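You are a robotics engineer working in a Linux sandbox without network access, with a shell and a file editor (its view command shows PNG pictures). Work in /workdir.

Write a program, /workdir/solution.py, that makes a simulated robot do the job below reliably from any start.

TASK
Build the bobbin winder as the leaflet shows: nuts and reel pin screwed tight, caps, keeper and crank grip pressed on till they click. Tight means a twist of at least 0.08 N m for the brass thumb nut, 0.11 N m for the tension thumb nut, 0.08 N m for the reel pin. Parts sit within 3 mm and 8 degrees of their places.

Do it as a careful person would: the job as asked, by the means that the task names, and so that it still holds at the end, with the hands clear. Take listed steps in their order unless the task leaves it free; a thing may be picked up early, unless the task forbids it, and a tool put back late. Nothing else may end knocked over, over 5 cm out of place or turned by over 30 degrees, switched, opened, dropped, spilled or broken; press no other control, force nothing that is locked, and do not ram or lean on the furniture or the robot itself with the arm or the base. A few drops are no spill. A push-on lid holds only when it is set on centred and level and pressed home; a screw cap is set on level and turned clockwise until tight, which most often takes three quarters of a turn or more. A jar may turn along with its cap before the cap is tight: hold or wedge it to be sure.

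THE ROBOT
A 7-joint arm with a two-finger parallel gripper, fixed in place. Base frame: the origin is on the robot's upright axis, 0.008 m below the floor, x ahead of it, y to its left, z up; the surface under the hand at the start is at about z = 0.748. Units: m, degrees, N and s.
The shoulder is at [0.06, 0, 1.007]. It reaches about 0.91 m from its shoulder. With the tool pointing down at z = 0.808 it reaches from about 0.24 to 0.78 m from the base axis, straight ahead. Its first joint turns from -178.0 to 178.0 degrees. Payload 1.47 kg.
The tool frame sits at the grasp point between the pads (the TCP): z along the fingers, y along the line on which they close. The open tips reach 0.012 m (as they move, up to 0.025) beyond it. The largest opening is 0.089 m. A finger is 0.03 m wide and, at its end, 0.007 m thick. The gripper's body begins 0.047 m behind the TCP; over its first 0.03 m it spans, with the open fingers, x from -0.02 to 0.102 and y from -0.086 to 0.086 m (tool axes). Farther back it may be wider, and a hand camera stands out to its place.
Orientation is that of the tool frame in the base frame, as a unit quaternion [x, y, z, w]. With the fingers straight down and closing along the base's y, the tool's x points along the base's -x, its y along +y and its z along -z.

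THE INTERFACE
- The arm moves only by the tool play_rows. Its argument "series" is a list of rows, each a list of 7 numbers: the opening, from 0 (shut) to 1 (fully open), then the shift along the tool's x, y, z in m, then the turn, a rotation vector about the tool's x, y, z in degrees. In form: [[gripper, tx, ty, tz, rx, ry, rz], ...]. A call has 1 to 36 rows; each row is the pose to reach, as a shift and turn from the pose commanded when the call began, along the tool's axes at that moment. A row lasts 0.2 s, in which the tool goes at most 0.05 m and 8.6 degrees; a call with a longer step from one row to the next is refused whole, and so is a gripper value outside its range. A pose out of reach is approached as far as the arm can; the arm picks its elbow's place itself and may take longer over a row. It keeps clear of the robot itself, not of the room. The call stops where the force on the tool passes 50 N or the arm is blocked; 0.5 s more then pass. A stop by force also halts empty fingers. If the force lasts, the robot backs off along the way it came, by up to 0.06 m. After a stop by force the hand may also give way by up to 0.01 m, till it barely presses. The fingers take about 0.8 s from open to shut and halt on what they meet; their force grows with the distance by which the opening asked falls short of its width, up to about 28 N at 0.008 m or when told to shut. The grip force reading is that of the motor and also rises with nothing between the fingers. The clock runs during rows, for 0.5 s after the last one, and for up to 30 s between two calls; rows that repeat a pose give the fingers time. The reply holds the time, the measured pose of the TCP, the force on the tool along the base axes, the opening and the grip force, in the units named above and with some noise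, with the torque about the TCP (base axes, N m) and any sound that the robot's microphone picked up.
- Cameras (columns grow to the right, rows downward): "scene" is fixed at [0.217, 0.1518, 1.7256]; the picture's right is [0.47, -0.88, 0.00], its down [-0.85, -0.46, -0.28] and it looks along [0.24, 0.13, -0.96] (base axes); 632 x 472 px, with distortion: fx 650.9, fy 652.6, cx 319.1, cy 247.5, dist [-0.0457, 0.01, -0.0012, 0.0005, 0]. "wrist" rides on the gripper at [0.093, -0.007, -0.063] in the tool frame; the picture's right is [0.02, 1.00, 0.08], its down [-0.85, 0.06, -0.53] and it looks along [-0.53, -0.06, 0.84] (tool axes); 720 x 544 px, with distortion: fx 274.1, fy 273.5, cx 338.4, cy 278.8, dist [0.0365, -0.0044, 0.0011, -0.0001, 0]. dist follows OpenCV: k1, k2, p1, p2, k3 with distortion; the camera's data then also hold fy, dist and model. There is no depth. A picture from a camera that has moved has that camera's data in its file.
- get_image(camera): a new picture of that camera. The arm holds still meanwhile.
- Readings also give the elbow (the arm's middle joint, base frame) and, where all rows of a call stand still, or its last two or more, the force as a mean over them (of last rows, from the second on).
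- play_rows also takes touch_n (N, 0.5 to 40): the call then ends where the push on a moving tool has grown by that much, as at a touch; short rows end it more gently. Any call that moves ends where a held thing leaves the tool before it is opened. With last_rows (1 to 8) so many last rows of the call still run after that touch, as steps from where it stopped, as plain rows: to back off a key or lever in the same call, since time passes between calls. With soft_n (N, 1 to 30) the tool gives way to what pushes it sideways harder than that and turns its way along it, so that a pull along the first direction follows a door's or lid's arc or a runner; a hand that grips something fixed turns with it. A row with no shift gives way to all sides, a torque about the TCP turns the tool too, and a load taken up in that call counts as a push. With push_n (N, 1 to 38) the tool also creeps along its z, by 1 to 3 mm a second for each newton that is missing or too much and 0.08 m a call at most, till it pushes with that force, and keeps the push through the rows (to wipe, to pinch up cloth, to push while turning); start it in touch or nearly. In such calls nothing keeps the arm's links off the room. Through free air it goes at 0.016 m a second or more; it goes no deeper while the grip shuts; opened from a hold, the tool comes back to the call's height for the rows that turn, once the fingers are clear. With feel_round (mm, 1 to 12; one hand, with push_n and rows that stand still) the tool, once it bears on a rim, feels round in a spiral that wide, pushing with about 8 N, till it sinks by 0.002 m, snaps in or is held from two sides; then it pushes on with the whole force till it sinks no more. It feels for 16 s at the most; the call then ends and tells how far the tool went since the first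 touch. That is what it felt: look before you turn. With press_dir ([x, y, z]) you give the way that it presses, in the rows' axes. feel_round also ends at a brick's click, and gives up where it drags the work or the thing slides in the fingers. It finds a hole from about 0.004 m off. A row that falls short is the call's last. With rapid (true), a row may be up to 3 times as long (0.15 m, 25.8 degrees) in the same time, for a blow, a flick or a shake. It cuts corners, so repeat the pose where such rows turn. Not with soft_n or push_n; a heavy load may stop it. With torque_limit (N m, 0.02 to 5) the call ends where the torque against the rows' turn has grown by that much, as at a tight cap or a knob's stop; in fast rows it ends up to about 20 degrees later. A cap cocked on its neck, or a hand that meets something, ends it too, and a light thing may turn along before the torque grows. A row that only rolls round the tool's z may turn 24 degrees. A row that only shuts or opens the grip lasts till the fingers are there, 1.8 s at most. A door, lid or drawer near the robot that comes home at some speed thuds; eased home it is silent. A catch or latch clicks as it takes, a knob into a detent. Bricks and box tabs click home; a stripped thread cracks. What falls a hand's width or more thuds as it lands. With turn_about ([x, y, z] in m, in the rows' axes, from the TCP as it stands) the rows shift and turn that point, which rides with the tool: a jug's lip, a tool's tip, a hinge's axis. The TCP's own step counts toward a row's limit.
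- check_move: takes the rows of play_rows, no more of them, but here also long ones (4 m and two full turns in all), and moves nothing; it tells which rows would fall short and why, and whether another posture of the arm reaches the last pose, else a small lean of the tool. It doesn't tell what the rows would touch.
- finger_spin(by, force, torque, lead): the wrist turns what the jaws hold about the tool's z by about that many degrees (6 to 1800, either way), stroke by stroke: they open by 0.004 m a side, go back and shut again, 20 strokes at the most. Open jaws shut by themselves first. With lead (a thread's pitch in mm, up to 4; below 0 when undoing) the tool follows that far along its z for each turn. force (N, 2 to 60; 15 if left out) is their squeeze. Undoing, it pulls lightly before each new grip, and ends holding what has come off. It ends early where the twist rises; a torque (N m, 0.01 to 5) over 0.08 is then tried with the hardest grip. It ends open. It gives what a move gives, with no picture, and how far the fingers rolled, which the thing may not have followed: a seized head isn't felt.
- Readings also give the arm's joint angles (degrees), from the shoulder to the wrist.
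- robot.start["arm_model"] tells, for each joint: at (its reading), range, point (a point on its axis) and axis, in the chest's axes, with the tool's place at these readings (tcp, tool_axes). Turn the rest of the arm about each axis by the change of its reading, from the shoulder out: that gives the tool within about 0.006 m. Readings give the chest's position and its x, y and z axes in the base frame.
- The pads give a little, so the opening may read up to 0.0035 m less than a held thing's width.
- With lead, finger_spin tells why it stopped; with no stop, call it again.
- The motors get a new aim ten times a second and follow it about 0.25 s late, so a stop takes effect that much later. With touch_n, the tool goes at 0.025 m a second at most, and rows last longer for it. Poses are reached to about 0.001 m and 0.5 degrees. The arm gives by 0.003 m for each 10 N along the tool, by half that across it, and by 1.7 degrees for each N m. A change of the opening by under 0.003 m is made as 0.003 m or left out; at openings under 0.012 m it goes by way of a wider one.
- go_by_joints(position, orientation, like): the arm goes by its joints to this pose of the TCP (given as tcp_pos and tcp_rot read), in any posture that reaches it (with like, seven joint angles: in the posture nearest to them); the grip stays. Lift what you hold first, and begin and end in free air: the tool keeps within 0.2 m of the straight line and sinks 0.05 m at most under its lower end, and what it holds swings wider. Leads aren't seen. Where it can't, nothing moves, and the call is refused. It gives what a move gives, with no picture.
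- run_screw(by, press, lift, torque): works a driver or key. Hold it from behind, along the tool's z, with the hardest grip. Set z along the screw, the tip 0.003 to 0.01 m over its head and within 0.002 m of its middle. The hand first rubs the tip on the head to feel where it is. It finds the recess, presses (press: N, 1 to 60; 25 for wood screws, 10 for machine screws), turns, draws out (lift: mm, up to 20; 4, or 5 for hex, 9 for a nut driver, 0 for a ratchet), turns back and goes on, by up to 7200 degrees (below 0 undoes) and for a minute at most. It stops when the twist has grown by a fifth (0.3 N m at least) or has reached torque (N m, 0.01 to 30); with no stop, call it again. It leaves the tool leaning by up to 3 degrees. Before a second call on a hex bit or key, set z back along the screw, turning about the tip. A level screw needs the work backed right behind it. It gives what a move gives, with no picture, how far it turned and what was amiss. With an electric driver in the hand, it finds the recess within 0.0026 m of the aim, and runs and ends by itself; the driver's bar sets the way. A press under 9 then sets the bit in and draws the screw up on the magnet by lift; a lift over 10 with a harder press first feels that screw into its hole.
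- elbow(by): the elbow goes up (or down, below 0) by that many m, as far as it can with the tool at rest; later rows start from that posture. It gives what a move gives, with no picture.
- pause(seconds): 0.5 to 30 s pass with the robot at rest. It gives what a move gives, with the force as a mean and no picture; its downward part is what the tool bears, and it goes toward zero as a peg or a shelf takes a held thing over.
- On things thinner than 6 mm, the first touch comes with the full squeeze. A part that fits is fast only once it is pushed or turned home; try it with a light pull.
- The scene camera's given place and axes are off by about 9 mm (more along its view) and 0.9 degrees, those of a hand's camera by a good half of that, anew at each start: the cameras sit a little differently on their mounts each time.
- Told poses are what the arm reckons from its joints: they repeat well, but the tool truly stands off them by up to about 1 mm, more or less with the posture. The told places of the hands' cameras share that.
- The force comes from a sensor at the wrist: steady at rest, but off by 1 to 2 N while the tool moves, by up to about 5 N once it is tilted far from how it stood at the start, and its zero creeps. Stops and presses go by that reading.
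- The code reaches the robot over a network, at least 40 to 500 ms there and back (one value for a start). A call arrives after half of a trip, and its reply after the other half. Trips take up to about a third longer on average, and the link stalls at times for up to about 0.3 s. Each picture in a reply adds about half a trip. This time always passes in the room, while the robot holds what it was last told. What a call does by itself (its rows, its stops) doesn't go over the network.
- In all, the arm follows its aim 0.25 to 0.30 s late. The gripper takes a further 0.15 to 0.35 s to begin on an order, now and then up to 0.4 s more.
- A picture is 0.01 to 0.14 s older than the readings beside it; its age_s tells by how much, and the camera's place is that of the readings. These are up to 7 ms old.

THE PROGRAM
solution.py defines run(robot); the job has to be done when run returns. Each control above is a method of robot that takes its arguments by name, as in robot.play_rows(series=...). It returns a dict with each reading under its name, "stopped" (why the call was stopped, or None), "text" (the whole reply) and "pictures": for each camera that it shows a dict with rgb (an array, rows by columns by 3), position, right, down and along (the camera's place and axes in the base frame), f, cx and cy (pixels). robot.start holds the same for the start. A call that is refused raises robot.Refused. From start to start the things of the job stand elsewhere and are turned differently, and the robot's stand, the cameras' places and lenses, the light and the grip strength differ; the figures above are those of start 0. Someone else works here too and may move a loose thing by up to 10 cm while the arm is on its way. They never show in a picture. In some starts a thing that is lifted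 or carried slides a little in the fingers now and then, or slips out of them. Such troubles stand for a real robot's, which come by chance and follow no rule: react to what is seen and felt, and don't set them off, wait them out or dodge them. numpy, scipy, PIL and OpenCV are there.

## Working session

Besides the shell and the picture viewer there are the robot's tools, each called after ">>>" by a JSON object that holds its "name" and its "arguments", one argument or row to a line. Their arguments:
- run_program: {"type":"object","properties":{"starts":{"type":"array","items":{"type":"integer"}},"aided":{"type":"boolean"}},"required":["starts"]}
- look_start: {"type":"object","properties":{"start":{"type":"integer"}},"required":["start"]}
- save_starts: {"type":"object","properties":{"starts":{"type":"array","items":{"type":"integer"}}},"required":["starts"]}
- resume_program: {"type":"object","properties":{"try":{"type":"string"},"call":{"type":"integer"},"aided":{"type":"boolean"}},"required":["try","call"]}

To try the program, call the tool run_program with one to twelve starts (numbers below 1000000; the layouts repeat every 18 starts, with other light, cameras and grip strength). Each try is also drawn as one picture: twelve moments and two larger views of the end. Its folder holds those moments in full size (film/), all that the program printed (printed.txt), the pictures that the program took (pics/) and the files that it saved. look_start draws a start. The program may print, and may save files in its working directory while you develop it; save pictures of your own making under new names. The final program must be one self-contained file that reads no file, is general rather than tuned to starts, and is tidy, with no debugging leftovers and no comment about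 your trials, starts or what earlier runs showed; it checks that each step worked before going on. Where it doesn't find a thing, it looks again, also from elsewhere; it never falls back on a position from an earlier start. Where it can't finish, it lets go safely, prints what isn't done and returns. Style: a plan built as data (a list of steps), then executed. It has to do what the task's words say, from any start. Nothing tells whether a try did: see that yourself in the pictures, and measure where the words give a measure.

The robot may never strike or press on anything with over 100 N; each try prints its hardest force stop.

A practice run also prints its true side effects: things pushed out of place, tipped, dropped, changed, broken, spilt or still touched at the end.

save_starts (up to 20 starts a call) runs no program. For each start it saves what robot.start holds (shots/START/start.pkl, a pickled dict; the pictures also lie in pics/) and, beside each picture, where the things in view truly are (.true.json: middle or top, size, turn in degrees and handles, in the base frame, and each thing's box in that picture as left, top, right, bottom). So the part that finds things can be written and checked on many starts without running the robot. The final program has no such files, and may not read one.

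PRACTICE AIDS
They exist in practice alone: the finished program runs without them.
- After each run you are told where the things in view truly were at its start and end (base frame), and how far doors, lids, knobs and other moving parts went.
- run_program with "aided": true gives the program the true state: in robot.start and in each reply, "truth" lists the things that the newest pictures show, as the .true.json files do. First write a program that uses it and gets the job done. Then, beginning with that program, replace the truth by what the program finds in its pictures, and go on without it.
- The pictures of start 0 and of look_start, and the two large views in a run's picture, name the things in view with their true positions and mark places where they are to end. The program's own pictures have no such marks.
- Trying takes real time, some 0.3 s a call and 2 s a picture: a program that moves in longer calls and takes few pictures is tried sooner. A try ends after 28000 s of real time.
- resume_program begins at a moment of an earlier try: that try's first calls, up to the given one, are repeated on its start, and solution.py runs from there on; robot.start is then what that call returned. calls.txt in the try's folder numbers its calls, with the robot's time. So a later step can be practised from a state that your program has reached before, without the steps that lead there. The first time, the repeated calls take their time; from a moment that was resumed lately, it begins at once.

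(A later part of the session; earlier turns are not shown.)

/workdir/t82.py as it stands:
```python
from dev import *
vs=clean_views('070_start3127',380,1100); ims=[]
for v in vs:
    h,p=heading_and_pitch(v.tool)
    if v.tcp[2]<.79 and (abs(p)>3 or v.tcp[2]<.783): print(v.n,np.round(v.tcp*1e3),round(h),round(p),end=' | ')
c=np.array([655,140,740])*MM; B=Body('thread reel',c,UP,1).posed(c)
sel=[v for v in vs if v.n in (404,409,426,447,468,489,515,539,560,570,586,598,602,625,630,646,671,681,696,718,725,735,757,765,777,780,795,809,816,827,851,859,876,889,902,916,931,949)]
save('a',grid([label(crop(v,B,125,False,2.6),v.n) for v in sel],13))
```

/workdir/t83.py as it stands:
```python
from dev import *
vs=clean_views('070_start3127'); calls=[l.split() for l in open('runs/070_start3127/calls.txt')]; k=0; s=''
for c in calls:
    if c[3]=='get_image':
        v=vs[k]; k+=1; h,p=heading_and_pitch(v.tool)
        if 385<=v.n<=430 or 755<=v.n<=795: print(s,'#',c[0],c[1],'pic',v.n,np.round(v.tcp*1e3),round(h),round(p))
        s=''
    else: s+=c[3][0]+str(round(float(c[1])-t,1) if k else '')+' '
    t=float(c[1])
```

```bash
cd /workdir && cat x_t.py x_log.py mk.sh; cat src/h_arm.py src/i_space.py src/m_run.py; python3 t83.py
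```

```text
def run(robot):
    job = Job(robot); job.prepare(); b = job.bench
    def tell(t):
        ks = [k for k in b.loose if k.name == "bobbin keeper"]
        print(t, b.missing, [(np.round(1e3 * k.middle).tolist(), round(k.tilt)) for k in ks])
        for k in ks: b.lose(k)
    tell("first")
    for aside in (0, 0.055, -0.055):
        job.stand_back(); b.search(None, False, aside); tell(aside)
    job.stand_back(); b.search(np.array([.615, .282, .74])); tell("near")

import pickle, time
np.set_printoptions(precision=2,suppress=True,linewidth=200)
class Spy:
    """dev only: logs calls"""
    def __init__(s,robot): s.r=robot; s.start=robot.start; s.Refused=robot.Refused; s.o=robot.start; s.shots=[]; s.t0=time.time(); s.n=0; s.log=open('log.txt','w'); s.truth=robot.start.get('truth')
    def __getattr__(s,name):
        def f(**k):
            s.n+=1
            o=getattr(s.r,name)(**k)
            if name=='get_image':
                pic=dict(o['pictures'][k['camera']]); pic['rgb']=cv2.imencode('.png',np.asarray(pic['rgb'],np.uint8))[1]
                s.shots.append(dict(n=s.n,pic=pic,cam=k['camera'],truth=o.get('truth'),o={k:v for k,v in s.o.items() if k in('tcp_pos','tcp_rot','gripper_width')})); s.truth=o.get('truth')
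                print(s.n,'PIC',len(s.shots)-1,file=s.log)
            else:
                s.o=o
                extra=[l for l in o['text'].split('\n') if l.split(':')[0] not in s.start or l.startswith('stopped')]; extra=[l.replace('the arm took longer over some rows, to go no faster than its joints allow','') for l in extra]
                print(s.n,'t%.0f r%.0f'%(o['time_s'],time.time()-s.t0),name,{a:(b if a!='series' else (len(b),np.round(b[-1],4).tolist())) for a,b in k.items() if a not in('like','orientation','position')},o['tcp_pos'],'h%.0f p%.0f'%heading_and_pitch(Rot.from_quat(o['tcp_rot']).as_matrix()),'F',o['ft_force'],'T',o['wrist_torque'],'w',o['gripper_width'],o['grip_force'],'J%d,%d,%d'%tuple(o['joint angles'][:3]),*extra,file=s.log)
            return o
        return f
    def say(s,*a):
        print('#',*a,file=s.log); s.log.flush()
        if a[0]=='TROUBLE' and not isinstance(a[1],Trouble):
            import traceback; traceback.print_exc(file=s.log)
    def dump(s,**k): s.log.flush(); pickle.dump(dict(shots=s.shots,**k),open('shots.pkl','wb'))
def state(b): return dict(mount=b.mount,white=b.white,base=b.base and tuple(b.base),stands=[tuple(s) for s in b.stands],loose=[tuple(s) for s in b.loose],fitted=[tuple(s) for s in b.assembly()],boards=[tuple(s) for s in b.boards],built=b.built,pedestals=[tuple(s) for s in b.pedestals],missing=b.missing)
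#!/bin/bash
cd /workdir; cat src/*.py x_log.py x_run.py > solution.py; python3 -m py_compile solution.py


# ---- Moving the arm ----

# How far the arm gives to each newton of a push from below.
GIVE = 0.5 * MM


class Trouble(Exception):
    """A move or a check didn't turn out as it should."""


# What may go wrong in a step: also a reckoning that fails on pictures with nothing of use in them.
MISHAPS = (Trouble, ValueError, IndexError)


def between(start, end, step=0.03):
    """Poses from one to another, near enough to each other to be rows."""
    (p, R), (q, S) = start, end
    swing = Rot.from_matrix(R.T @ S).as_rotvec()
    count = int(max(np.linalg.norm(q - p) / step, np.degrees(np.linalg.norm(swing)) / 8.2)) + 1
    return [(p + share * (q - p), R @ Rot.from_rotvec(share * swing).as_matrix()) for share in np.arange(1, count + 1) / count]


class Arm:
    """The robot's controls, with poses in the base frame, and its latest readings."""

    def __init__(self, robot):
        self.robot, self.chain = robot, Chain(robot.start)
        self.clicks = 0
        self.note(robot.start)
        self.opening = self.width
        self.camera = (np.array(robot.start["pictures"]["wrist"]["position"]) - self.tcp) @ self.tool

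    def note(self, reply):
        """Keeps the readings of a reply, and counts the clicks heard."""
        self.tcp, self.tool = np.array(reply["tcp_pos"]), Rot.from_quat(reply["tcp_rot"]).as_matrix()
        self.force, self.torque = np.array(reply["ft_force"]), np.array(reply["wrist_torque"])
        self.width, self.joints = reply["gripper_width"], np.array(reply["joint angles"])
        self.stopped = reply.get("stopped")
        heard = " ".join(line for line in reply.get("text", "").splitlines() if line.startswith("heard"))
        self.clicks += "snap" in heard or "click" in heard

    def call(self, control, **arguments):
        try:
            self.note(getattr(self.robot, control)(**arguments))
        except self.robot.Refused as refusal:
            raise Trouble(f"the robot refused a move ({refusal})")

    @property
    def pose(self):
        return self.tcp, self.tool

    def play(self, poses, **options):
        """Goes through the poses; tells whether it got to their end."""
        while poses:
            swings = Rot.from_matrix([self.tool.T @ R for _, R in poses[:36]]).as_rotvec(degrees=True)
            count = int(np.cumprod(np.linalg.norm(swings, axis=1) < 170).sum())
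            series = [[min(self.opening / FULL_WIDTH, 1.0), *((p - self.tcp) @ self.tool), *swing]
                      for (p, _), swing in zip(poses, swings[:count])]
            self.call("play_rows", series=np.array(series).tolist(), **options)
            if self.stopped:
                return False
            poses = poses[count:] and between(self.pose, poses[count]) + poses[count + 1:]
        return True

    def move(self, p, R=None, step=0.02, **options):
        return self.play(between(self.pose, (p, self.tool if R is None else R), step), **options)

    def creep(self, p, R=None, touch=5, step=0.002):
        """Goes slowly till it touches something; tells whether it got there without a touch."""
        return self.move(p, R, step, touch_n=touch)

    def through(self, waypoints):
        return [pose for start, end in zip([self.pose] + waypoints, waypoints) for pose in between(start, end)]

    def follow(self, waypoints):
        """Goes through the waypoints in free air."""
        if not waypoints:
            raise Trouble("there is no free way for the hand")
        p, R = waypoints[-1]
        if self.play(self.through(waypoints)) and np.linalg.norm(self.force) < 15:
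            if np.linalg.norm(p - self.tcp) < 2 * MM or self.move(p, R) and np.linalg.norm(p - self.tcp) < 4 * MM:
                return
        raise Trouble(f"the arm stopped short ({self.stopped or 'held up or out of reach'})")

    def rise(self, height):
        """Goes straight up to that height, or as far as the arm reaches, also out of a push."""
        for _ in range(3):
            poses = between(self.pose, (np.r_[self.tcp[:2], height], self.tool), 0.012)
            poses = leading(poses, self.chain.inverse(*zip(*poses))[1] > 0)
            if self.tcp[2] < height - 2 * MM and not self.play(poses) and "left the tool" not in self.stopped:
                raise Trouble(f"the hand was stopped as it rose ({self.stopped})")

    def swing_to(self, p, heading, pitch=0.0):
        """Goes by the joints to the nearest pose within reach, in the usual posture; for use high above the table."""
        for inward, twist in itertools.product(np.arange(0, 0.2, 0.02), (0, -20, 20)):
            place = p - inward * np.sign(apart(p, 0) - 0.5) * level(bearing(p))
            q, margin = self.chain.inverse(place, facing(heading + twist, pitch))
            if margin[0] > 14:
                return self.take_posture(q[0])

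    def take_posture(self, q):
        (p,), (R,) = self.chain.forward(q)[:2]
        self.call("go_by_joints", position=p.tolist(), orientation=Rot.from_matrix(R).as_quat().tolist(), like=q.tolist())

    @property
    def wound(self):
        """Whether the shoulder or the wrist has turned over."""
        return abs(self.joints[0] - bearing(self.tcp)) > 120 or abs(self.joints[4]) > 150 or self.joints[5] < -10

    def lift_elbow(self):
        q, margin = self.chain.inverse(*self.pose)
        if margin[0] > 0 and abs(wrap(q[0, 6] - self.joints[6])) > 6:
            self.call("elbow", by=0.2)

    @property
    def holds(self):
        return self.width > self.opening + 0.003

    def grip(self, opening):
        self.opening = float(np.clip(opening, 0, FULL_WIDTH))
        self.play([self.pose] * 2)

    def bear_down(self, poses, push, pull=0.0, **options):
        """Goes through the poses with a push, then eases it off or turns it into a pull; gives the pull that it then feels."""
        rest = self.force[2]
        self.play(poses, push_n=push, press_dir=(-UP @ self.tool).tolist(), **options)
        self.move(self.tcp + GIVE * (max(self.force[2] - rest, 0) + pull) * UP, step=0.003)
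        return rest - self.force[2]

    def feel_round(self, width):
        self.bear_down([self.pose] * 3, 6, feel_round=width)

    def picture(self, mount):
        return View(self.robot.get_image(camera="wrist")["pictures"]["wrist"], self.tcp, self.tool, self.width, mount)


# ---- Free space and ways through it ----

# Corners, behind and left of the middle of the leaflet's lower edge, beyond which the arm doesn't go.
WALLS = np.array([(0.146, -9.0), (0.096, 0.306), (0.030, 0.420)])
NO_BOXES = np.zeros((0, 2, 3))


def box_distances(points, boxes):
    """For points (..., n, 3), the least distance of any of them from any box; below 0 inside one."""
    gaps = np.abs(points[..., None, :] - boxes.mean(1)) - (boxes[:, 1] - boxes[:, 0]) / 2
    return (np.linalg.norm(np.maximum(gaps, 0), axis=-1) + np.minimum(gaps.max(-1), 0)).min((-1, -2), initial=1.0)


def box_points(boxes, count):
    shares = np.array(list(itertools.product(np.linspace(0, 1, count), repeat=3)))
    return (boxes[:, :1] + shares * (boxes[:, 1:] - boxes[:, :1])).reshape(-1, 3)


def heading_and_pitch(R):
    heading = bearing(R[:, 1]) - 90
    return heading, np.degrees(np.arctan2(R[:, 2] @ level(heading), -R[2, 2]))


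class Space:
    """Where the hand can go, given the leaflets, the table's height and points on the small things."""

    def __init__(self, arm, stands, table, ground, points):
        self.arm, self.stands, self.table, self.ground, self.points = arm, stands, table, ground, points
        self.housing = np.array([[[-0.040, -0.054, -0.150], [0.040, 0.054, -0.075]],
                                 [[-0.060, -0.032, -0.132], [0.000, 0.032, -0.080]],
                                 [[-0.048, -0.048, -0.240], [0.048, 0.048, -0.150]],
                                 [[0.000, -0.020, -0.175], [arm.camera[0] + 0.02, 0.020, arm.camera[2] - 0.02]],
                                 arm.camera + [[-0.020, -0.024, -0.050], [0.034, 0.024, -0.012]],
                                 arm.camera + [[-0.022, -0.024, -0.012], [0.014, 0.024, 0.017]]])

    def from_tall_things(self, points):
        """How far points are from the leaflets, from the wall, and from whatever stands out from it past the table's end."""
        spot = ((points - self.stands[0].foot) @ turn(UP, self.stands[0].heading))[..., None, :2]
        walls = (WALLS - spot).max(-1).min(-1)
        return np.min([walls] + [stand.distance(points) for stand in self.stands], 0)

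    def postures(self, p, R):
        """The arm's postures for these poses, and whether each is within reach and keeps the arm clear."""
        q, margin = self.arm.chain.inverse(p, R)
        joints = self.arm.chain.forward(q)[2][:, 3:]
        links = np.concatenate([joints, (joints[:, 1:] + joints[:, :-1]) / 2], 1)
        fine = (margin > 6) & (np.abs(q[:, 6]) < 162) & (links[..., 2].min(1) > self.table + 0.075)
        for back, least in ((0.13, 0.195), (0.25, 0.175)):
            fine &= apart(p - back * R[:, :, 2], self.arm.chain.points[0]) > least
        return q, fine & (self.from_tall_things(links).min(1) > 0.055)

    def clearance(self, p, R, fingers, held=NO_BOXES):
        """For each pose, how far the hand stays from things; the bulk of the hand has to keep further off."""
        near, bulk = np.concatenate([fingers, held]), self.housing + [[-0.003], [0.003]]
        boxes = np.concatenate([near, bulk])
        outline = p[:, None] + box_points(boxes, 3) @ R.transpose(0, 2, 1)
        lowest = outline[:, -27 * len(bulk):]
        gaps = [(lowest[..., 2] - self.ground(lowest)).min(1), self.from_tall_things(outline).min(1)]
        low, high = outline.min(1) - 0.015, outline.max(1) + 0.015
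        gaps.append([box_distances((self.points[((self.points > a) & (self.points < b)).all(1)] - at) @ axes, boxes)
                     for at, axes, a, b in zip(p, R, low, high)])
        return np.min(gaps, 0)

    def allows(self, poses, fingers, least=0.002):
        """Whether the hand can be in each of these poses."""
        p, R = (np.array(column) for column in zip(*poses))
        return self.postures(p, R)[1] & (self.clearance(p, R, fingers) > least)

    def pick_of(self, poses, fingers, costs=0.0, least=0.0008):
        """The roomiest and handiest of these poses, or None if the hand can be in none."""
        p, R = (np.array(column) for column in zip(*poses))
        q, fine = self.postures(p, R)
        room = np.full(len(p), -1.0)
        room[fine] = self.clearance(p[fine], R[fine], fingers) if fine.any() else []
        costs = costs + self.awkwardness(q, room)
        return poses[np.where(room > least, costs, np.inf).argmin()] if room.max() > least else None

    def awkwardness(self, q, room):
        """A cost for little room, for a straight wrist, which may turn over, and for a long roll or one close to its end."""
        bend, roll = q[:, 5:].T
        return (4 * ramp(room, 0.008, 0) ** 2 + ramp(bend, 25, 0) + np.abs(roll - self.arm.joints[6]) / 400
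                + ramp(np.abs(roll), 110, 170))

    def way_to_unwind(self):
        """Postures that lead the arm back to its usual one, high up and well clear of things; none if there is no room."""
        now, ahead, options = self.arm.joints, bearing(self.stands[0].foot), []
        chain, limits = self.arm.chain, self.arm.chain.limits + [20, -20]
        for reach, aside, swing in itertools.product((0.3, 0.4, 0.5), (-25, 0, 25), (60, 180, 300)):
            p = reach * level(ahead + aside) + (self.table + 0.33) * UP
            goal = chain.inverse(p, facing(ahead + aside + swing))[0][0]
            for halfway in ((now + goal) / 2, np.r_[goal[:4], now[4:]]):
                way = np.linspace([now, halfway], [halfway, goal], 4, axis=1)[:, 1:].reshape(-1, 7).clip(*limits.T)
                places, axes = chain.forward(np.linspace([now, *way[:-1]], way, 5, axis=1)[:, 1:].reshape(-1, 7))[:2]
                room = np.minimum(self.clearance(places, axes, finger_boxes(self.arm.width)), places[:, 2] - self.table - 0.1)
                if (room > np.minimum(0.01 * np.arange(1, 25), 0.07)).all():
                    options.append((np.linalg.norm(places - 0.45 * level(ahead) - p[2] * UP, axis=1).max(), way))
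        return min(options, key=lambda option: option[0])[1] if options else []

    def route(self, goal, lowest, held=NO_BOXES):
        """Waypoints to a pose; None if no way is free."""
        return Trip(self, goal, lowest, held).waypoints()


class Trip:
    """A way for the hand to a pose, by stations of x, y, z, heading and pitch. Away from its ends it keeps above a height."""

    def __init__(self, space, goal, lowest, held):
        self.space, self.lowest, self.boxes = space, lowest, (finger_boxes(space.arm.width), held)
        self.ends = np.array([[*p, *heading_and_pitch(R)] for p, R in (space.arm.pose, goal)])
        outward = bearing(self.ends.T)
        self.ends[:, 3] = outward + (self.ends[:, 3] - outward) % 360
        self.room_at_ends = space.clearance(*self.poses(self.ends), *self.boxes)

    def poses(self, stations):
        return stations[:, :3], np.array([facing(*angles) for angles in stations[:, 3:]])

    def strides(self, a, b, length=0.016):
        return np.maximum(np.linalg.norm((a - b)[..., :3], axis=-1) / length, np.linalg.norm((a - b)[..., 3:], axis=-1) / 8)

    def stations(self, corners, length=0.016):
        legs = [np.linspace(a, b, int(self.strides(a, b, length)) + 2)[1:] for a, b in zip(corners, corners[1:])]
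        return np.vstack([corners[0], *legs])

    def open_at(self, stations):
        """Whether the hand can pass each of these stations."""
        (p, R), from_ends = self.poses(stations), self.strides(stations[:, None], self.ends)
        q, fine = self.space.postures(p, R)
        fine[1:] &= np.abs(np.diff(q, axis=0)).max(1) < 45
        fine |= from_ends[:, 0] < 3 * (not fine[0])
        slopes = self.ends[:, 2] + 0.5 * np.maximum(apart(p[:, None], self.ends[:, :3]) - 0.03, 0)
        fine &= p[:, 2] > np.minimum(slopes.min(1), max(self.lowest, self.ends[:, 2].min())) - MM
        least = (self.room_at_ends + MM * np.maximum(from_ends - 6, -1)).min(1).clip(max=0.009)
        return fine & (self.space.clearance(p, R, *self.boxes) > least)

    def is_open(self, corners):
        return self.open_at(self.stations(corners)).all()

    def over_the_top(self):
        """Corners of a way that goes up, across and down, as low as things allow; None if there is none."""
        for height in max(*self.ends[:, 2], self.lowest) + np.array([0, 0.02, 0.04, 0.07, 0.11]):
            corners = self.ends[[0, 0, 1, 1]]
            corners[1:3, 2] = height
            if self.is_open(corners):
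                return list(corners)
        return None

    def round_about(self):
        """Corners of a way found by branching out from both ends at random till the branches meet; None if they don't."""
        chance, trees = np.random.default_rng(0), [[[end]] for end in self.ends]
        leaflet = self.space.stands[0]
        alongs = np.sort((self.ends[:, :3] - leaflet.foot) @ level(leaflet.heading + 90))
        for side, scope in zip([0, 1] * 200, np.linspace(0.02, 0.3, 400)):
            right, left = np.clip(alongs + [-scope, scope], min(alongs[0] - 0.03, -0.26), max(alongs[1] + 0.03, 0.26))
            deep, along, rise, heading, pitch = chance.uniform((-0.31, right, 0, 40, -30), (-0.05, left, 0.6 * scope, 320, 10))
            place = leaflet.place(deep, along) + (0.08 + rise) * UP
            aim = np.array([*place, bearing(place) + heading, pitch])
            way = min(trees[side], key=lambda way: self.strides(way[-1], aim) * chance.uniform(1, 2))
            stations = self.stations([way[-1], np.where(chance.random(4)[[0, 0, 1, 2, 3]] < 0.6, aim, way[-1])])
            stations = leading(stations, self.open_at(stations))
            if len(stations) > 2:
                way = way + [stations[-2]]
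                trees[side].append(way)
                other = min(trees[1 - side], key=lambda other: self.strides(other[-1], way[-1]))
                if self.is_open([way[-1], other[-1]]):
                    return self.shortened((other + way[::-1]) if side else (way + other[::-1]))
        return None

    def shortened(self, corners):
        """The way with its corners cut, working back from one end and then from the other."""
        for _ in range(4):
            before, corners = list(self.stations(corners, 0.04)[:-1]), [corners[-1]]
            while before:
                k = next((k for k, station in enumerate(before) if self.is_open([station, corners[-1]])), -1)
                before, corners = before[:k], corners + [before[k]]
        return corners

    def waypoints(self):
        corners = self.over_the_top() or self.round_about()
        return corners and list(zip(*self.poses(self.stations(corners, 0.028))))


def run(robot):
    """Does the steps in their order, and tells what is left if one of them can't be done."""
    job, steps = Job(robot), list(STEPS)
    try:
        job.prepare()
        while steps:
            steps[:1] = job.do(steps[0])
        job.inspect()
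        print(f"Not right: {'; '.join(sorted(job.flaws))}." if job.flaws else "The bobbin winder is built.")
    except MISHAPS as mishap:
        left = [step.part for step in steps if step.finish != "off"] + ["the last look"]
        print(f"Stopped: {'; '.join([str(mishap), *sorted(job.flaws)])}. Not done: {', '.join(left)}.")
    try:
        job.withdraw(steps[0] if steps else STEPS[-1])
    except MISHAPS as mishap:
        print(f"The hand could not be withdrawn: {mishap}.")
p2.4 p2.0 p5.4 p3.6  # 346 822.8 pic 388 [659. 180. 783.] -16 0
p2.2 p2.2 p3.5  # 350 831.0 pic 392 [462. 207. 836.] -90 0
p5.6 p1.4  # 353 838.2 pic 395 [448. 237. 836.] -270 0
p1.6 p1.2 p3.1  # 357 844.4 pic 400 [667. 195. 880.] 45 0
p3.1  # 359 847.7 pic 402 [612. 255. 849.] -270 0
p2.5  # 361 850.5 pic 404 [611. 170. 849.] -270 0
p3.1  # 363 853.9 pic 406 [668. 109. 879.] 45 0
p9.6 p3.0  # 366 866.7 pic 409 [636.  58. 847.] -120 0
p5.9  # 368 872.9 pic 411 [623. 192. 817.] -240 0
p4.5 p2.2 p7.3 p3.3 p3.0 p1.0 p2.4 p2.2 p3.1  # 378 902.1 pic 422 [677. 197. 880.] -30 0
p2.6  # 380 905.0 pic 424 [650. 143. 849.] -60 0
p2.4  # 382 907.7 pic 426 [641.  54. 850.] -75 0
p3.0  # 384 911.0 pic 428 [676. 113. 880.] -30 0
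p8.1  # 386 919.4 pic 430 [637.  58. 846.] -120 0
p2.6  # 700 1649.4 pic 755 [362. 489. 850.] -165 0
p35.1  # 702 1684.8 pic 757 [634.  59. 846.] -120 0
p5.9  # 704 1690.9 pic 760 [619. 196. 786.] -240 0
p7.7 p2.4  # 707 1701.2 pic 763 [639.  70. 852.] -30 0
p6.3  # 709 1707.7 pic 765 [571.  70. 792.] -195 0
p6.1  # 711 1714.1 pic 767 [641.   0. 786.] -105 0
p6.5  # 713 1720.8 pic 769 [626. 119. 816.] -240 0
p4.9  # 715 1726.0 pic 771 [440.  89. 794.] 90 0
p5.9 p1.5  # 718 1733.7 pic 774 [454.  44. 795.] -90 0
p14.1 p1.5  # 721 1749.6 pic 777 [625. 121. 824.] 90 0
p6.2 p2.0  # 724 1758.1 pic 780 [639.   6. 824.] -90 0
p14.2 p2.3 e1.5 p6.1 p4.7 p4.8 p2.9 p1.8 p2.4 p2.1 p1.9  # 736 1803.1 pic 793 [668. 126. 850.] 30 0
p3.2  # 738 1806.6 pic 795 [600. 167. 849.] 90 -1
```

```bash
cd /workdir && python3 t82.py; cat dev.py | head -80; ls runs/070_start3127 runs/070_start3127/film
```

```text
570 [658. 109. 783.] 67 20 | 630 [648. 109. 781.] -258 -10 | 916 [655.  32. 762.] -95 -60 | 949 [653.  88. 769.] -113 -50 | 1004 [455. 366. 781.] -240 0 | 1020 [429. 160. 782.] -260 0 | 1081 [650. 235. 781.] -90 0 | import glob,pickle,json,sys,time,os
for _f in sorted(glob.glob('/workdir/src/*.py')): exec(compile(open(_f).read(),_f,'exec'))
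np.set_printoptions(precision=2,suppress=True,linewidth=200)
def load(run):
    d=pickle.load(open(run+'/shots.pkl','rb'))
    vs=[View(s['pic'],np.array(s['o']['tcp_pos']),Rot.from_quat(s['o']['tcp_rot']).as_matrix(),s['o']['gripper_width']) for s in d['shots'] if s['cam']=='wrist']
    return vs,d
def save(name,im): cv2.imwrite('/workdir/v/'+name+'.png',np.ascontiguousarray(np.clip(im,0,255).astype(np.uint8)[...,::-1] if im.ndim==3 else np.clip(im,0,255).astype(np.uint8)))
def grid(ims,cols):
    ims=list(ims)
    while len(ims)%cols: ims.append(ims[0]*0)
    return np.vstack([np.hstack(ims[i:i+cols]) for i in range(0,len(ims),cols)])
def survey(i): return load(glob.glob(f'/workdir/runs/00[56]_start{i}')[0])
def cal(i):
    d=pickle.load(open(glob.glob(f'/workdir/runs/00[56]_start{i}')[0]+'/shots.pkl','rb')); b,m=pickle.load(open('/workdir/cal.pkl','rb'))[i]
    vs=[View(s['pic'],np.array(s['o']['tcp_pos']),Rot.from_quat(s['o']['tcp_rot']).as_matrix(),s['o']['gripper_width'],m) for s in d['shots']]
    return vs,d,Base(*b)
def crop(v,body,size=220,draw=True,pad=1.25,gamma=.8,others=()):
    """upright virtual close-up of a body"""
    m=body.middle; f=unit(m-v.eye); r=unit(np.cross(f,UP+1e-3*v.axes[:,1])); d=np.cross(f,r); h=np.hypot(body.radius,body.height/2)*pad+.002
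    a=(np.arange(size)+.5)/size*2-1; P=m+h*(a[None,:,None]*r+a[:,None,None]*d)
    im=cv2.remap(v.rgb,v.project(P).astype(np.float32),None,cv2.INTER_CUBIC); im=(255*(im/255.)**gamma).astype(np.uint8)
    if draw:
        for b,col in zip([body,*others],[(0,255,0),(255,0,255),(0,255,255),(255,255,0)]*3):
            p,_=b.edges(v.eye); p=p[v.shows(v.project(p))]; q=p-v.eye; q=v.eye+q*((m-v.eye)@f/(q@f))[:,None]-m
            for x,y in zip(q@r,q@d): cv2.circle(im,(int((x/h+1)*size/2),int((y/h+1)*size/2)),1,col,-1)
    return im
def label(im,t,y=12):
    im=np.ascontiguousarray(im); cv2.putText(im,str(t),(2,y),0,.4,(0,0,0),3); cv2.putText(im,str(t),(2,y),0,.4,(255,255,0),1); return im
def nearest(vs,p,n):
    return sorted([v for v in vs if v.shows(v.project(p[None]),25)[0]],key=lambda v:np.linalg.norm(v.eye-p))[:n]
def truth_bodies(d,b):
    out=[]
    for name,ts in d['truth'].items():
        if name not in SHAPES: continue
        for t in ts:
            c=np.array(t['centre']); c[2]+=b.table-d['truth']['winder base'][0]['foot_top_z'][0]
            if any(o.name==name and np.linalg.norm((o.middle-c)[:2])<.006 for o,_ in out): continue
            B=Body(name,c,UP,b.scale)
            B=B._replace(foot=c-UP*t['size'][2]/2) if name=='hand wheel' else B.posed(c)
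            out.append((B,t))
    return out
def scene(i):
    vs,d,b=cal(i); vs=vs[1:18]; L=pickle.load(open('/workdir/leaf.pkl','rb')); lf=Stand(*L[i]); w=paper_colour(vs,lf)
    st=[lf]+find_neighbours(vs,lf)
    for v in vs: v.white,v.screens=w,st
    return vs,d,b,st
WANT=['spacer collar']*2+['tension disc']+list(OUTLINES)
def rundir(n,start=''): return sorted(glob.glob(f'/workdir/runs/{n:03d}_start{start}'+('*' if start=='' else '')))[0]
class Run:
    def __init__(s,n,start=''):
        s.d=d=pickle.load(open(rundir(n,start)+'/shots.pkl','rb')); s.base=Base(*d['base']); s.stands=[Stand(*t) for t in d['stands']]
        s.loose=[Body(*t) for t in d['loose']]; s.fitted=[Body(*t) for t in d['fitted']]; s.n=len(d['shots'])
    def view(s,k):
        t=s.d['shots'][k]; pic=dict(t['pic']); pic['rgb']=cv2.imdecode(pic['rgb'],1)
        v=View(pic,np.array(t['o']['tcp_pos']),Rot.from_quat(t['o']['tcp_rot']).as_matrix(),t['o']['gripper_width'],s.d['mount']); v.white,v.screens=s.d['white'],s.stands; return v
    def views(s,a=0,b=None): return [s.view(k) for k in range(s.n)[a:b]]
Bench.on_table=lambda b,d,a:b.stands[0].place(d,a)
def clean_views(run,a=0,b=9999):
    """views from a clean run's pics (tool pose derived from the camera)"""
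    out=[]; P0=json.load(open(f'/workdir/runs/{run}/pics/000_wrist.json')); ax=lambda p:Rot.from_matrix(np.column_stack([p[k] for k in('right','down','along')])).as_matrix()
    M=facing(0).T@ax(P0)
    for f in sorted(glob.glob(f'/workdir/runs/{run}/pics/*_wrist.json'),key=lambda f:int(os.path.basename(f).split('_')[0])):
        n=int(os.path.basename(f).split('_')[0])
        if max(a,1)<=n<=b:
            p=json.load(open(f)); p['rgb']=cv2.imread(f[:-4]+'png')[...,::-1].copy(); R=ax(p)@M.T
            v=View(p,np.array(p['position'])-R@[.093,-.007,-.063],R,FULL_WIDTH); v.n=n; out.append(v)
    return out
runs/070_start3127:
calls.txt
film
film.png
pics
printed.txt
solution.py

runs/070_start3127/film:
00_0s.png
01_51s.png
02_161s.png
03_376s.png
04_574s.png
05_890s.png
06_1221s.png
07_1518s.png
08_1882s.png
09_2570s.png
10_3202s.png
11_3907s.png
```

View /workdir/v/a.png

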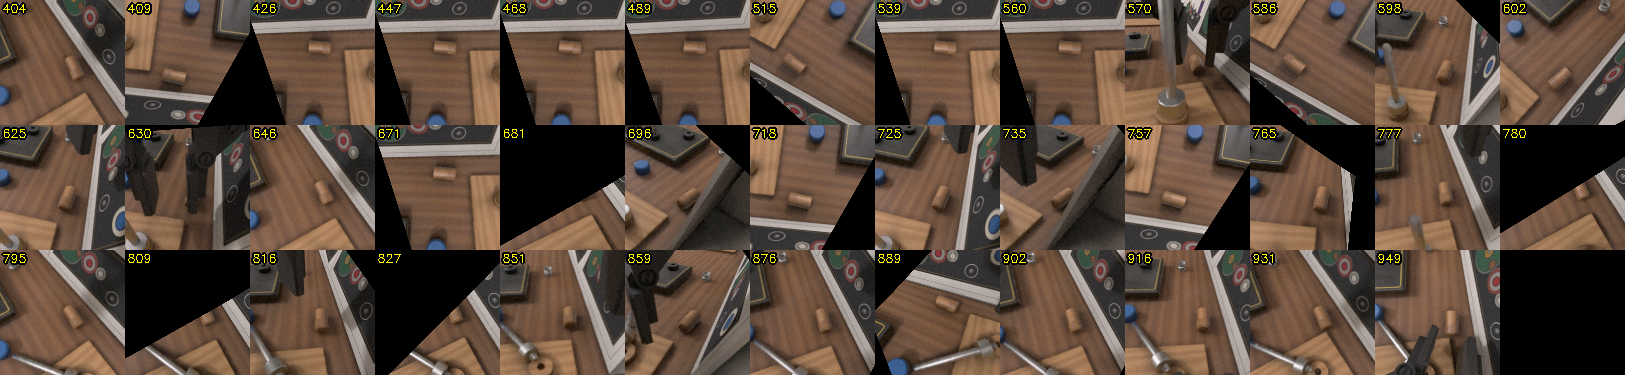

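View /workdir/runs/070_start3127/film/05_890s.png

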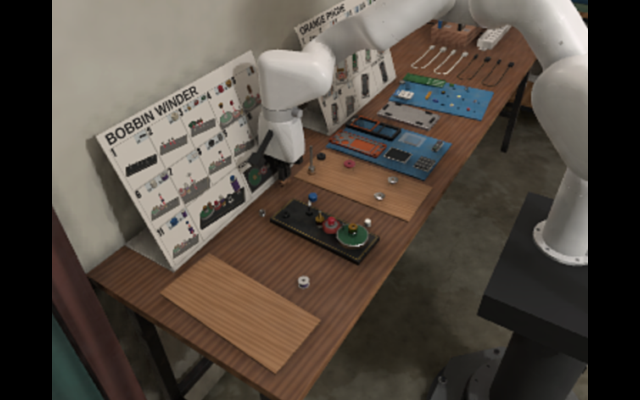

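```bash
cd /workdir && cat x_run.py; cat src/a_head.py src/d_shape.py
```

```text
_run=run; _do=Job.do; _prep=Job.prepare; STATES=[]; JOBS=[]
def do(job,step):
    r=job.arm.robot; r.say('STEP',step.part); STATES.append(copy.deepcopy(dict(state(job.bench),n=r.n))); return _do(job,step)
def prep(job):
    JOBS.append(job); _prep(job)
    if job.bench.missing: print('missing',job.bench.missing)
    for x in job.bench.loose: job.arm.robot.say('found',x.name,x.middle*1e3,'tilt %.0f'%x.tilt)
Job.do=do; Job.prepare=prep
def _wrap(name,before=None,after=None):
    f=getattr(Job,name)
    def g(job,*a,**k):
        if before: job.arm.robot.say(*before(job,*a))
        o=f(job,*a,**k)
        if after: job.arm.robot.say(*after(job,o,*a))
        return o
    setattr(Job,name,g)
_wrap('take',before=lambda j,b,g:('take',b.name,0,'[] hold',g.hold.foot*1e3,np.round(heading_and_pitch(g.pose[1]))))
_wrap('shift_on_table',after=lambda j,o,b:('seen',o[:2]*1e3))
_wrap('note_crank',after=lambda j,o,*a:('crank %.1f'%j.crank,))
_wrap('lower',after=lambda j,o,s:('left %.2f'%j.above_seat(s),))
_wrap('screw',after=lambda j,o,s:('total %.0f'%o,))
_wrap('height_on_post',after=lambda j,o,*a:('onpost',o))
_att=Job.attempt
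def attempt(job,step):
    try: return _att(job,step)
    except MISHAPS as e: job.arm.robot.say('TROUBLE',e); raise
Job.attempt=attempt
def run(robot):
    robot=Spy(robot)
    try: _run(robot); JOBS[0].bench.look()
    finally: robot.dump(states=STATES,**state(JOBS[0].bench))
import os
_N=int(''.join(c for c in os.getcwd().split('start')[-1] if c.isdigit()) or 0) if 'start' in os.getcwd() else 0
if 900<=_N<1800:
    _rng=np.random.default_rng(_N); _travel=Job.travel; _drops=set(_rng.choice(19,5,replace=False))|({15} if _N%2 else set())
    def travel(job,space,pose):
        k=len(STATES)-1
        if job.hold and k in _drops:
            _drops.discard(k); job.arm.lift_elbow(); way=space.route(pose,0.0,room_for(job.hold))
            if way:
                job.arm.follow(way[:1+int(len(way)*_rng.uniform(.25,.85))]); job.arm.grip(job.arm.width+.008); job.arm.grip(0)
                job.arm.robot.say('DROPPED',job.hold.name); raise Trouble('the held thing left the tool')
        return _travel(job,space,pose)
    Job.travel=travel
if 1800<=_N<2700:
    _rng=np.random.default_rng(_N); _travel=Job.travel; _drops=set(_rng.choice(19,5,replace=False))|({15} if _N%2 else set())
    def travel(job,space,pose):
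        k=len(STATES)-1
        if job.hold and k in _drops:
            _drops.discard(k); b=job.bench
            for spot in b.free_spots(b.base.top,max(job.hold.radius,job.hold.height/2),False):
                P=[]
                for h in _rng.uniform(0,360,4):
                    R=facing(h,-60); t=job.hold.moved(0,R); P.append((spot-np.r_[t.middle[:2],min(t.hull()[:,2].min(),-.027)-.004],R))
                P=space.pick_of(P,fingers_round(job.hold),least=.004)
                if P and space.route(P,0.0,room_for(job.hold)):
                    _travel(job,space,P); job.arm.grip(job.arm.width+.008); job.arm.rise(job.arm.tcp[2]+.05); job.arm.grip(0)
                    job.arm.robot.say('DROPPED',job.hold.name); raise Trouble('the held thing left the tool')
        return _travel(job,space,pose)
    Job.travel=travel
_rem=Job.remedy; _vop=Job.views_of_post
def vop(job,step): job.lastviews=_vop(job,step); return job.lastviews
def rem(job,step):
    o=_rem(job,step); V=job.lastviews; part,soft=job.target(step),job.target(STEPS[16])
    job.arm.robot.say('remedy',agreement(V,part,np.array([0*UP,soft.foot-part.foot])),'askew %.2f'%max(slide([v.past([part]) for v in V],soft.posed(soft.middle+.01*level(a)),NUDGES).score for a in range(0,360,20))); return o
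Job.remedy=rem; Job.views_of_post=vop
"""Builds the bobbin winder shown on the leaflet.

The wrist camera is calibrated on the winder's base, and the loose parts are found by fitting their shapes to its pictures.
Then the STEPS are carried out in turn. Each is checked by touch, sound or sight, and is tried again after a mishap.
"""
import copy
import heapq
import itertools
from collections import namedtuple
from functools import cached_property, partial

import cv2
import numpy as np
from scipy import ndimage
from scipy.optimize import least_squares, linear_sum_assignment
from scipy.spatial import KDTree
from scipy.spatial.transform import Rotation as Rot

# A part goes on a post: its foot passes the entry height and ends at the seat (nominal mm over the plate). It is just set
# there, pressed till it clicks, or screwed to a twist (N m). A step that takes a part off again is added when it is called for.
Step = namedtuple("Step", "part post entry seat finish twist", defaults=("set", 0.0))
STEPS = [
    Step("spacer collar", "wheel post", 37, 0),
    Step("spacer collar", "idler post", 30.3, 0),
    Step("spacer collar", "spindle post", 16.8, 0),
    Step("spindle pulley", "spindle post", 16.8, 7.7),
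    Step("hand wheel", "wheel post", 37, 7.7),
    Step("idler wheel", "idler post", 30.3, 7.7),
    Step("brass thumb nut", "wheel post", 37, 28.3, "screw", 0.08),
    Step("idler cap", "idler post", 30.3, 21.6, "press"),
    Step("crank grip", "crank pin", 33.7, 18.0, "press"),
    Step("bobbin", "spindle post", 39.7, 19.5),
    Step("bobbin keeper", "spindle post", 39.7, 31.3, "press"),
    Step("tension disc", "tension post", 35.5, 7.7),
    Step("tension disc", "tension post", 35.5, 10.7),
    Step("tension spring", "tension post", 35.5, 13.7),
    Step("tension thumb nut", "tension post", 35.5, 26.3, "screw", 0.11),
    Step("reel pin", "reel boss", 7.7, 1.2, "screw", 0.08),
    Step("felt washer", "reel boss", 77.2, 17.5),
    Step("thread reel", "reel boss", 77.2, 21.5),
    Step("reel cap", "reel boss", 77.2, 68.8, "press"),
]

MM = 0.001
UP = np.array([0.0, 0.0, 1.0])


def unit(v):
    v = np.asarray(v, float)
    return v / np.maximum(np.linalg.norm(v, axis=-1, keepdims=True), 1e-12)


def wrap(degrees):
    return (degrees + 180.0) % 360.0 - 180.0


def bearing(v):
    return np.degrees(np.arctan2(v[1], v[0]))


def level(heading):
    """The horizontal unit vector with that heading."""
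    return np.array([np.cos(np.radians(heading)), np.sin(np.radians(heading)), 0.0])


def turn(axis, degrees):
    return Rot.from_rotvec(np.asarray(axis, float) * np.radians(degrees)).as_matrix()


def facing(heading, pitch=0.0):
    """Tool axes with the fingers down and the camera looking toward the heading; pitch swings the fingers that way."""
    return turn(UP, heading) @ turn([0, 1, 0], 180.0 - pitch)


def ramp(value, low, high):
    """0 at low, 1 at high, and level beyond them."""
    return np.clip((value - low) / (high - low), 0.0, 1.0)


def leading(items, flags):
    """The items up to the first whose flag is false."""
    return items[:int(np.cumprod(flags).sum())]


def apart(a, b):
    """The distance between points as seen from above."""
    return np.linalg.norm((np.asarray(a) - b)[..., :2], axis=-1)


# ---- The parts' shapes ----

class Shape:
    """A turned part: its section as (radius, height, finish) in mm, from its underside outward, up and over the top."""

    def __init__(self, *section):
        self.corners = np.array([row[:2] for row in section], float)
        self.finishes = [row[2] for row in section[1:]]
        self.sides = np.diff(self.corners, axis=0)
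        self.normals = unit(self.sides[:, ::-1] * [1, -1])
        self.radius, self.height = self.corners.max(0)

    @cached_property
    def hull(self):
        """Points all over the surface, about 3 mm apart."""
        rings = np.vstack([corner + np.outer(np.arange(0, 1, 3.5 / max(np.hypot(*side), 3.5)), side)
                           for corner, side in zip(self.corners, self.sides)])
        return np.array([r * level(a) + z * UP for r, z in rings for a in np.linspace(0, 360, int(2 * r) + 3)[1:]])

    def hits(self, starts, directions):
        """For each ray and each face, the distance at which it meets the face (infinite if it doesn't)."""
        p, v = starts[:, None], directions[:, None]
        outward, upward = self.normals.T
        gap = (self.normals * self.corners[:-1]).sum(1) - upward * p[..., 2]
        slope = upward * v[..., 2]
        a = outward ** 2 * (v[..., :2] ** 2).sum(-1) - slope ** 2
        b = outward ** 2 * (p * v)[..., :2].sum(-1) + gap * slope
        c = outward ** 2 * (p[..., :2] ** 2).sum(-1) - gap ** 2
        root = np.sqrt(np.maximum(b * b - a * c, 0))
        t = np.stack([-b - root, -b + root]) / np.where(np.abs(a) < 1e-12, 1e-12, a)
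        r = np.hypot(p[..., 0] + t * v[..., 0], p[..., 1] + t * v[..., 1]) - self.corners[:-1, 0]
        z = p[..., 2] + t * v[..., 2] - self.corners[:-1, 1]
        along = (r * self.sides[:, 0] + z * self.sides[:, 1]) / (self.sides ** 2).sum(1)
        met = (np.abs(r * outward + z * upward) < 1e-3) & (along >= 0) & (along <= 1) & (t > 0.3)
        return np.where(met, t, np.inf).min(0)

    def in_sight(self, points, eye):
        return np.isinf(self.hits(points, unit(eye - points))).all(1)

    def edges(self, eye):
        """Points and directions of the edges seen from an eye in the plane y = 0."""
        counts = np.clip(4 * self.corners[1:-1, 0], 8, 56).astype(int)
        k = np.repeat(np.arange(1, len(self.corners) - 1), counts)
        angle = np.concatenate([(np.arange(n) + 0.5) * 2 * np.pi / n for n in counts])
        r, z = self.corners[k].T
        toward = np.column_stack([eye[0] * np.cos(angle) - r, eye[2] - z])
        before, after = (self.normals[k - 1] * toward).sum(1) > 0, (self.normals[k] * toward).sum(1) > 0
        finishes = np.array(self.finishes)
        sharp = ((self.normals[k - 1] * self.normals[k]).sum(1) < 0.6) | (finishes[k - 1] != finishes[k])
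        drawn = (before != after) | (before & sharp)
        points = [np.column_stack([r * np.cos(angle), r * np.sin(angle), z])[drawn]]
        tangents = [np.column_stack([-np.sin(angle), np.cos(angle), 0 * z])[drawn]]
        for corner, side, (outward, upward) in zip(self.corners, self.sides, self.normals):
            cosine = (corner[0] - upward * (eye[2] - corner[1]) / max(outward, 0.1)) / max(eye[0], 1e-6)
            if outward > 0.9 and abs(cosine) < 1 and side[1] > 2.5:
                n = int(np.clip(side[1] * eye[0] / np.linalg.norm(eye) / 1.3, 1, 24))
                r, z = (corner + side * ((np.arange(n) + 0.5) / n)[:, None]).T
                for sine in np.sqrt(1 - cosine ** 2) * np.array([-1, 1]):
                    points.append(np.column_stack([r * cosine, r * sine, z]))
                    tangents.append(np.tile(unit([side[0] * cosine, side[0] * sine, side[1]]), (n, 1)))
        points, tangents = np.vstack(points), np.vstack(tangents)
        seen = self.in_sight(points, eye)
        return points[seen], tangents[seen]

    def faces(self, eye):
        """Points spread evenly over what is seen from the eye, and the face that each lies on."""
        middle = np.array([0, 0, self.height / 2])
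        toward = unit(eye - middle)
        rise = np.array([-toward[2], 0, toward[0]])
        half = self.radius * abs(toward[2]) + self.height / 2 * toward[0]
        pitch = np.sqrt(half * self.radius) / 6
        a, b = np.meshgrid(np.arange(pitch / 2 - half, half, pitch), np.arange(pitch / 2 - self.radius, self.radius, pitch))
        rays = unit(middle + np.outer(a, rise) + np.outer(b, [0, 1, 0]) - eye)
        distances = self.hits(np.tile(eye, (len(rays), 1)), rays)
        met = np.isfinite(distances).any(1)
        return eye + rays[met] * distances[met].min(1)[:, None], distances[met].argmin(1)


def ring(bore, radius, height, finish):
    return Shape((bore, 2), (bore, 0, "bore"), (radius, 0, finish), (radius, height, finish), (bore, height, finish),
                 (bore, 2, "bore"))


def cap(bore, radius, height, chamfer, finish):
    return Shape((0, 7), (bore, 7, "bore"), (bore, 0, "bore"), (radius, 0, finish), (radius, height - 1.1 * chamfer, finish),
                 (radius - chamfer, height, finish), (0, height, finish))


def post(radius, height):
    return Shape((0, 0), (radius, 0, "grey"), (radius, height - 1.7, "grey"), (radius - 0.9, height, "grey"),
                 (0, height, "grey"))


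SHAPES = {
    "spacer collar": ring(3.15, 7, 7.9, "white"),
    "spindle pulley": Shape((0, 9), (3.1, 9, "bore"), (3.1, 0, "bore"), (8.9, 0, "brass"), (8.9, 11.8, "brass"),
                            (2.75, 11.8, "brass"), (2.75, 30.3, "chrome"), (1.9, 32, "steel"), (0, 32, "steel")),
    "idler wheel": Shape((3.1, 2), (3.1, 0, "bore"), (13, 0, "steel"), (17, 0, "orange"), (18, 1.8, "orange"),
                         (18, 8.1, "orange"), (17, 9.9, "orange"), (13, 9.9, "orange"), (7, 9.9, "steel"),
                         (7, 14, "steel"), (3.1, 14, "steel"), (3.1, 2, "bore")),
    "hand wheel": Shape((3.1, 2), (3.1, 0, "bore"), (31.9, 0, "chrome"), (31.9, 8.7, "chrome"), (30.7, 10, "steel"),
                        (29.4, 10, "steel"), (9, 10, "green"), (9, 19.6, "chrome"), (3.1, 19.6, "steel"), (3.1, 2, "bore")),
    "idler cap": cap(3, 7, 12, 1.5, "red"),
    "brass thumb nut": ring(3, 8.9, 10.7, "brass"),
    "crank grip": Shape((0, 16), (2.6, 16, "bore"), (2.6, 0, "bore"), (7, 0, "wood"), (7, 16, "wood"),
                        (7, 23.6, "solid wood"), (5.2, 25.7, "solid wood"), (0, 25.7, "solid wood")),
    "bobbin": Shape((3, 2), (3, 0, "bore"), (10.2, 0, "steel"), (10.2, 0.8, "steel"), (8.6, 0.8, "steel"),
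                    (8.6, 10.9, "purple"), (10.2, 10.9, "steel"), (10.2, 11.7, "steel"), (3, 11.7, "steel"), (3, 2, "bore")),
    "bobbin keeper": cap(2.8, 6.5, 13, 1.3, "white"),
    "tension disc": Shape((3.2, 1), (3.2, 0, "chrome"), (6, 0, "steel"), (12, 1.4, "steel"), (6, 3, "steel"),
                          (3.2, 3, "steel"), (3.2, 1, "chrome")),
    "tension spring": ring(4.8, 6.3, 11.8, "steel"),
    "tension thumb nut": ring(3.1, 10.95, 11, "black"),
    "reel pin": Shape((0, 0), (2.9, 0, "steel"), (2.9, 6.5, "steel"), (7.9, 6.5, "steel"), (7.9, 16.4, "chrome"),
                      (3, 16.4, "steel"), (3, 74.7, "chrome"), (2.1, 76.4, "steel"), (0, 76.4, "steel")),
    "felt washer": Shape((3.1, 2), (3.1, 0, "chrome"), (13.9, 0, "red"), (13.9, 3.9, "red"), (3.1, 3.9, "red"),
                         (3.1, 2, "chrome")),
    "thread reel": Shape((3.4, 2), (3.4, 0, "bore"), (16, 0, "white"), (16, 2.5, "white"), (15, 2.5, "white"),
                         (15, 44.4, "purple"), (16, 44.4, "white"), (16, 46.8, "white"), (3.4, 46.8, "white"),
                         (3.4, 2, "bore")),
    "reel cap": cap(3, 10, 12, 1.3, "blue"),
    "pin holder": ring(3.3, 9.3, 7.5, "wood"),
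    "wheel post": post(3, 37),
    "idler post": post(3, 30.3),
    "spindle post": post(3, 16.8),
    "tension post": Shape((0, 0), (8, 0, "black"), (8, 7.7, "black"), (2.9, 7.7, "black"), (2.9, 33.6, "steel"),
                          (1.9, 35.5, "steel"), (0, 35.5, "steel")),
    "reel boss": ring(3.1, 9, 7.5, "black"),
    "crank pin": post(2.4, 15.9),
}
# Where each part is held: its radius there, and the heights between which the pads should cover it.
# The reel pin is held by its shaft if it has fallen over.
BANDS = {"spacer collar": (7, 1.8, 7.9), "spindle pulley": (8.9, 2.5, 11.8), "idler wheel": (18, 1.8, 8.1),
         "hand wheel": (31.9, 1.8, 8.7), "idler cap": (7, 2.5, 10.4), "brass thumb nut": (8.9, 2.2, 10.7),
         "crank grip": (7, 6, 23.6), "bobbin": (10.2, 1.6, 11.7), "bobbin keeper": (6.5, 2.5, 11.5),
         "tension disc": (12, -1.2, 2.5), "tension spring": (6.3, 2, 11.8), "tension thumb nut": (10.95, 2, 11),
         "reel pin": (7.9, 10.2, 16.4), "felt washer": (13.9, -1, 3.9), "thread reel": (16, 20, 46.8),
         "reel cap": (10, 2.5, 10.5), "shaft": (3, 52, 74)}


class Body(namedtuple("Body", "name foot axis scale by_shaft", defaults=[False])):
    """A part at a place: the middle of its underside and the direction of its top."""

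    @property
    def band(self):
        return BANDS["shaft" if self.by_shaft else self.name]

    @property
    def shape(self):
        return SHAPES[self.name]

    @property
    def radius(self):
        return self.shape.radius * MM * self.scale

    @property
    def height(self):
        return self.shape.height * MM * self.scale

    @property
    def middle(self):
        return self.foot + self.axis * self.height / 2

    @property
    def tilt(self):
        return np.degrees(np.arccos(np.clip(self.axis[2], -1, 1)))

    def posed(self, middle, axis=None):
        axis = self.axis if axis is None else unit(axis)
        return self._replace(foot=middle - axis * self.height / 2, axis=axis)

    def flipped(self):
        return self.posed(self.middle, -self.axis)

    def at(self, height):
        """The point on the axis at that nominal height."""
        return self.foot + self.axis * height * MM * self.scale

    def moved(self, p, R):
        return self._replace(foot=p + R @ self.foot, axis=R @ self.axis)

    def within(self, p, R):
        return self._replace(foot=(self.foot - p) @ R, axis=self.axis @ R)

    def hull(self):
        return self.foot + MM * self.scale * self.shape.hull @ self.seen_from(self.foot + [1, 2, 3])[0].T

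    def seen_from(self, eye):
        """The part's axes, turned toward the eye, and the eye in them in nominal mm."""
        side = unit(np.cross(self.axis, eye - self.foot + [1e-7, 2e-7, 0]))
        axes = np.column_stack([np.cross(side, self.axis), side, self.axis])
        return axes, (eye - self.foot) @ axes / (MM * self.scale)

    def hides(self, eye, points):
        axes, local_eye = self.seen_from(eye)
        local = np.reshape(points - self.foot, (-1, 3)) @ axes / (MM * self.scale)
        return ~self.shape.in_sight(local, local_eye).reshape(np.shape(points)[:-1])

    def edges(self, eye):
        axes, local_eye = self.seen_from(eye)
        points, tangents = self.shape.edges(local_eye)
        return self.foot + MM * self.scale * points @ axes.T, tangents @ axes.T

    def faces(self, eye):
        axes, local_eye = self.seen_from(eye)
        points, faces = self.shape.faces(local_eye)
        return self.foot + MM * self.scale * points @ axes.T, faces


def trace_edges(view, body, reach):
    """The body's edge points that are in view, the directions across them, and how far off and how strong the edges are."""
    points, tangents = body.edges(view.eye)
    pixels, normals = view.across(points, tangents)
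    shown = view.sees(points, 4)
    points, pixels, normals = points[shown], pixels[shown], normals[shown]
    offsets = np.arange(-reach - 1.5, reach + 1.51, 0.5)
    colours = np.sqrt(view.sample(pixels[:, None] + normals[:, None] * offsets[:, None]) + 10)
    slope = np.linalg.norm(colours[:, 4:] + colours[:, 3:-1] - colours[:, 1:-3] - colours[:, :-4], axis=2) / 3
    offsets = offsets[2:-2]
    crest = slope >= ndimage.maximum_filter1d(slope, 3, axis=1)
    chosen = (slope * crest * np.exp(-(offsets / reach) ** 2)).argmax(1)
    shift, strength = peaks_along(slope * (np.abs(np.arange(len(offsets)) - chosen[:, None]) <= 1), offsets)
    return points, normals, shift, strength


def fit_body(views, body, shifts, turns=(), reaches=(3, 2, 1.5)):
    """Shifts a body along, and turns it about, the given vectors till its edges lie on those in the pictures.

    A vector's length tells how far off the body may be that way."""
    shifts, turns = np.reshape(shifts, (-1, 3)), np.reshape(turns, (-1, 3))
    total = np.zeros(len(shifts) + len(turns))
    for reach in reaches:
        rows, misses, weights = [np.zeros((0, len(total)))], [[]], [[]]
        for view in views:
            points, normals, miss, strength = trace_edges(view, body, reach)
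            moves = np.concatenate([shifts[:, None] + 0 * points, np.cross(turns[:, None], points - body.middle)])
            rows.append(((view.project(points + 0.01 * moves) - view.project(points)) * normals).sum(-1).T / 0.01)
            misses.append(miss)
            weights.append(np.clip(strength / 0.8, 0, 1) ** 2)
        rows, misses, weights = np.vstack(rows), np.concatenate(misses), np.concatenate(weights)
        change = np.zeros(len(total))
        for _ in range(5):
            weighted = rows.T * weights / (1 + ((misses - rows @ change) / (0.35 * reach)) ** 2)
            change = np.linalg.solve(weighted @ rows + 2 * np.eye(len(total)), weighted @ misses - 2 * total)
        total += change
        body = body.posed(body.middle + change[:len(shifts)] @ shifts,
                          Rot.from_rotvec(change[len(shifts):] @ turns).apply(body.axis))
    return body
```

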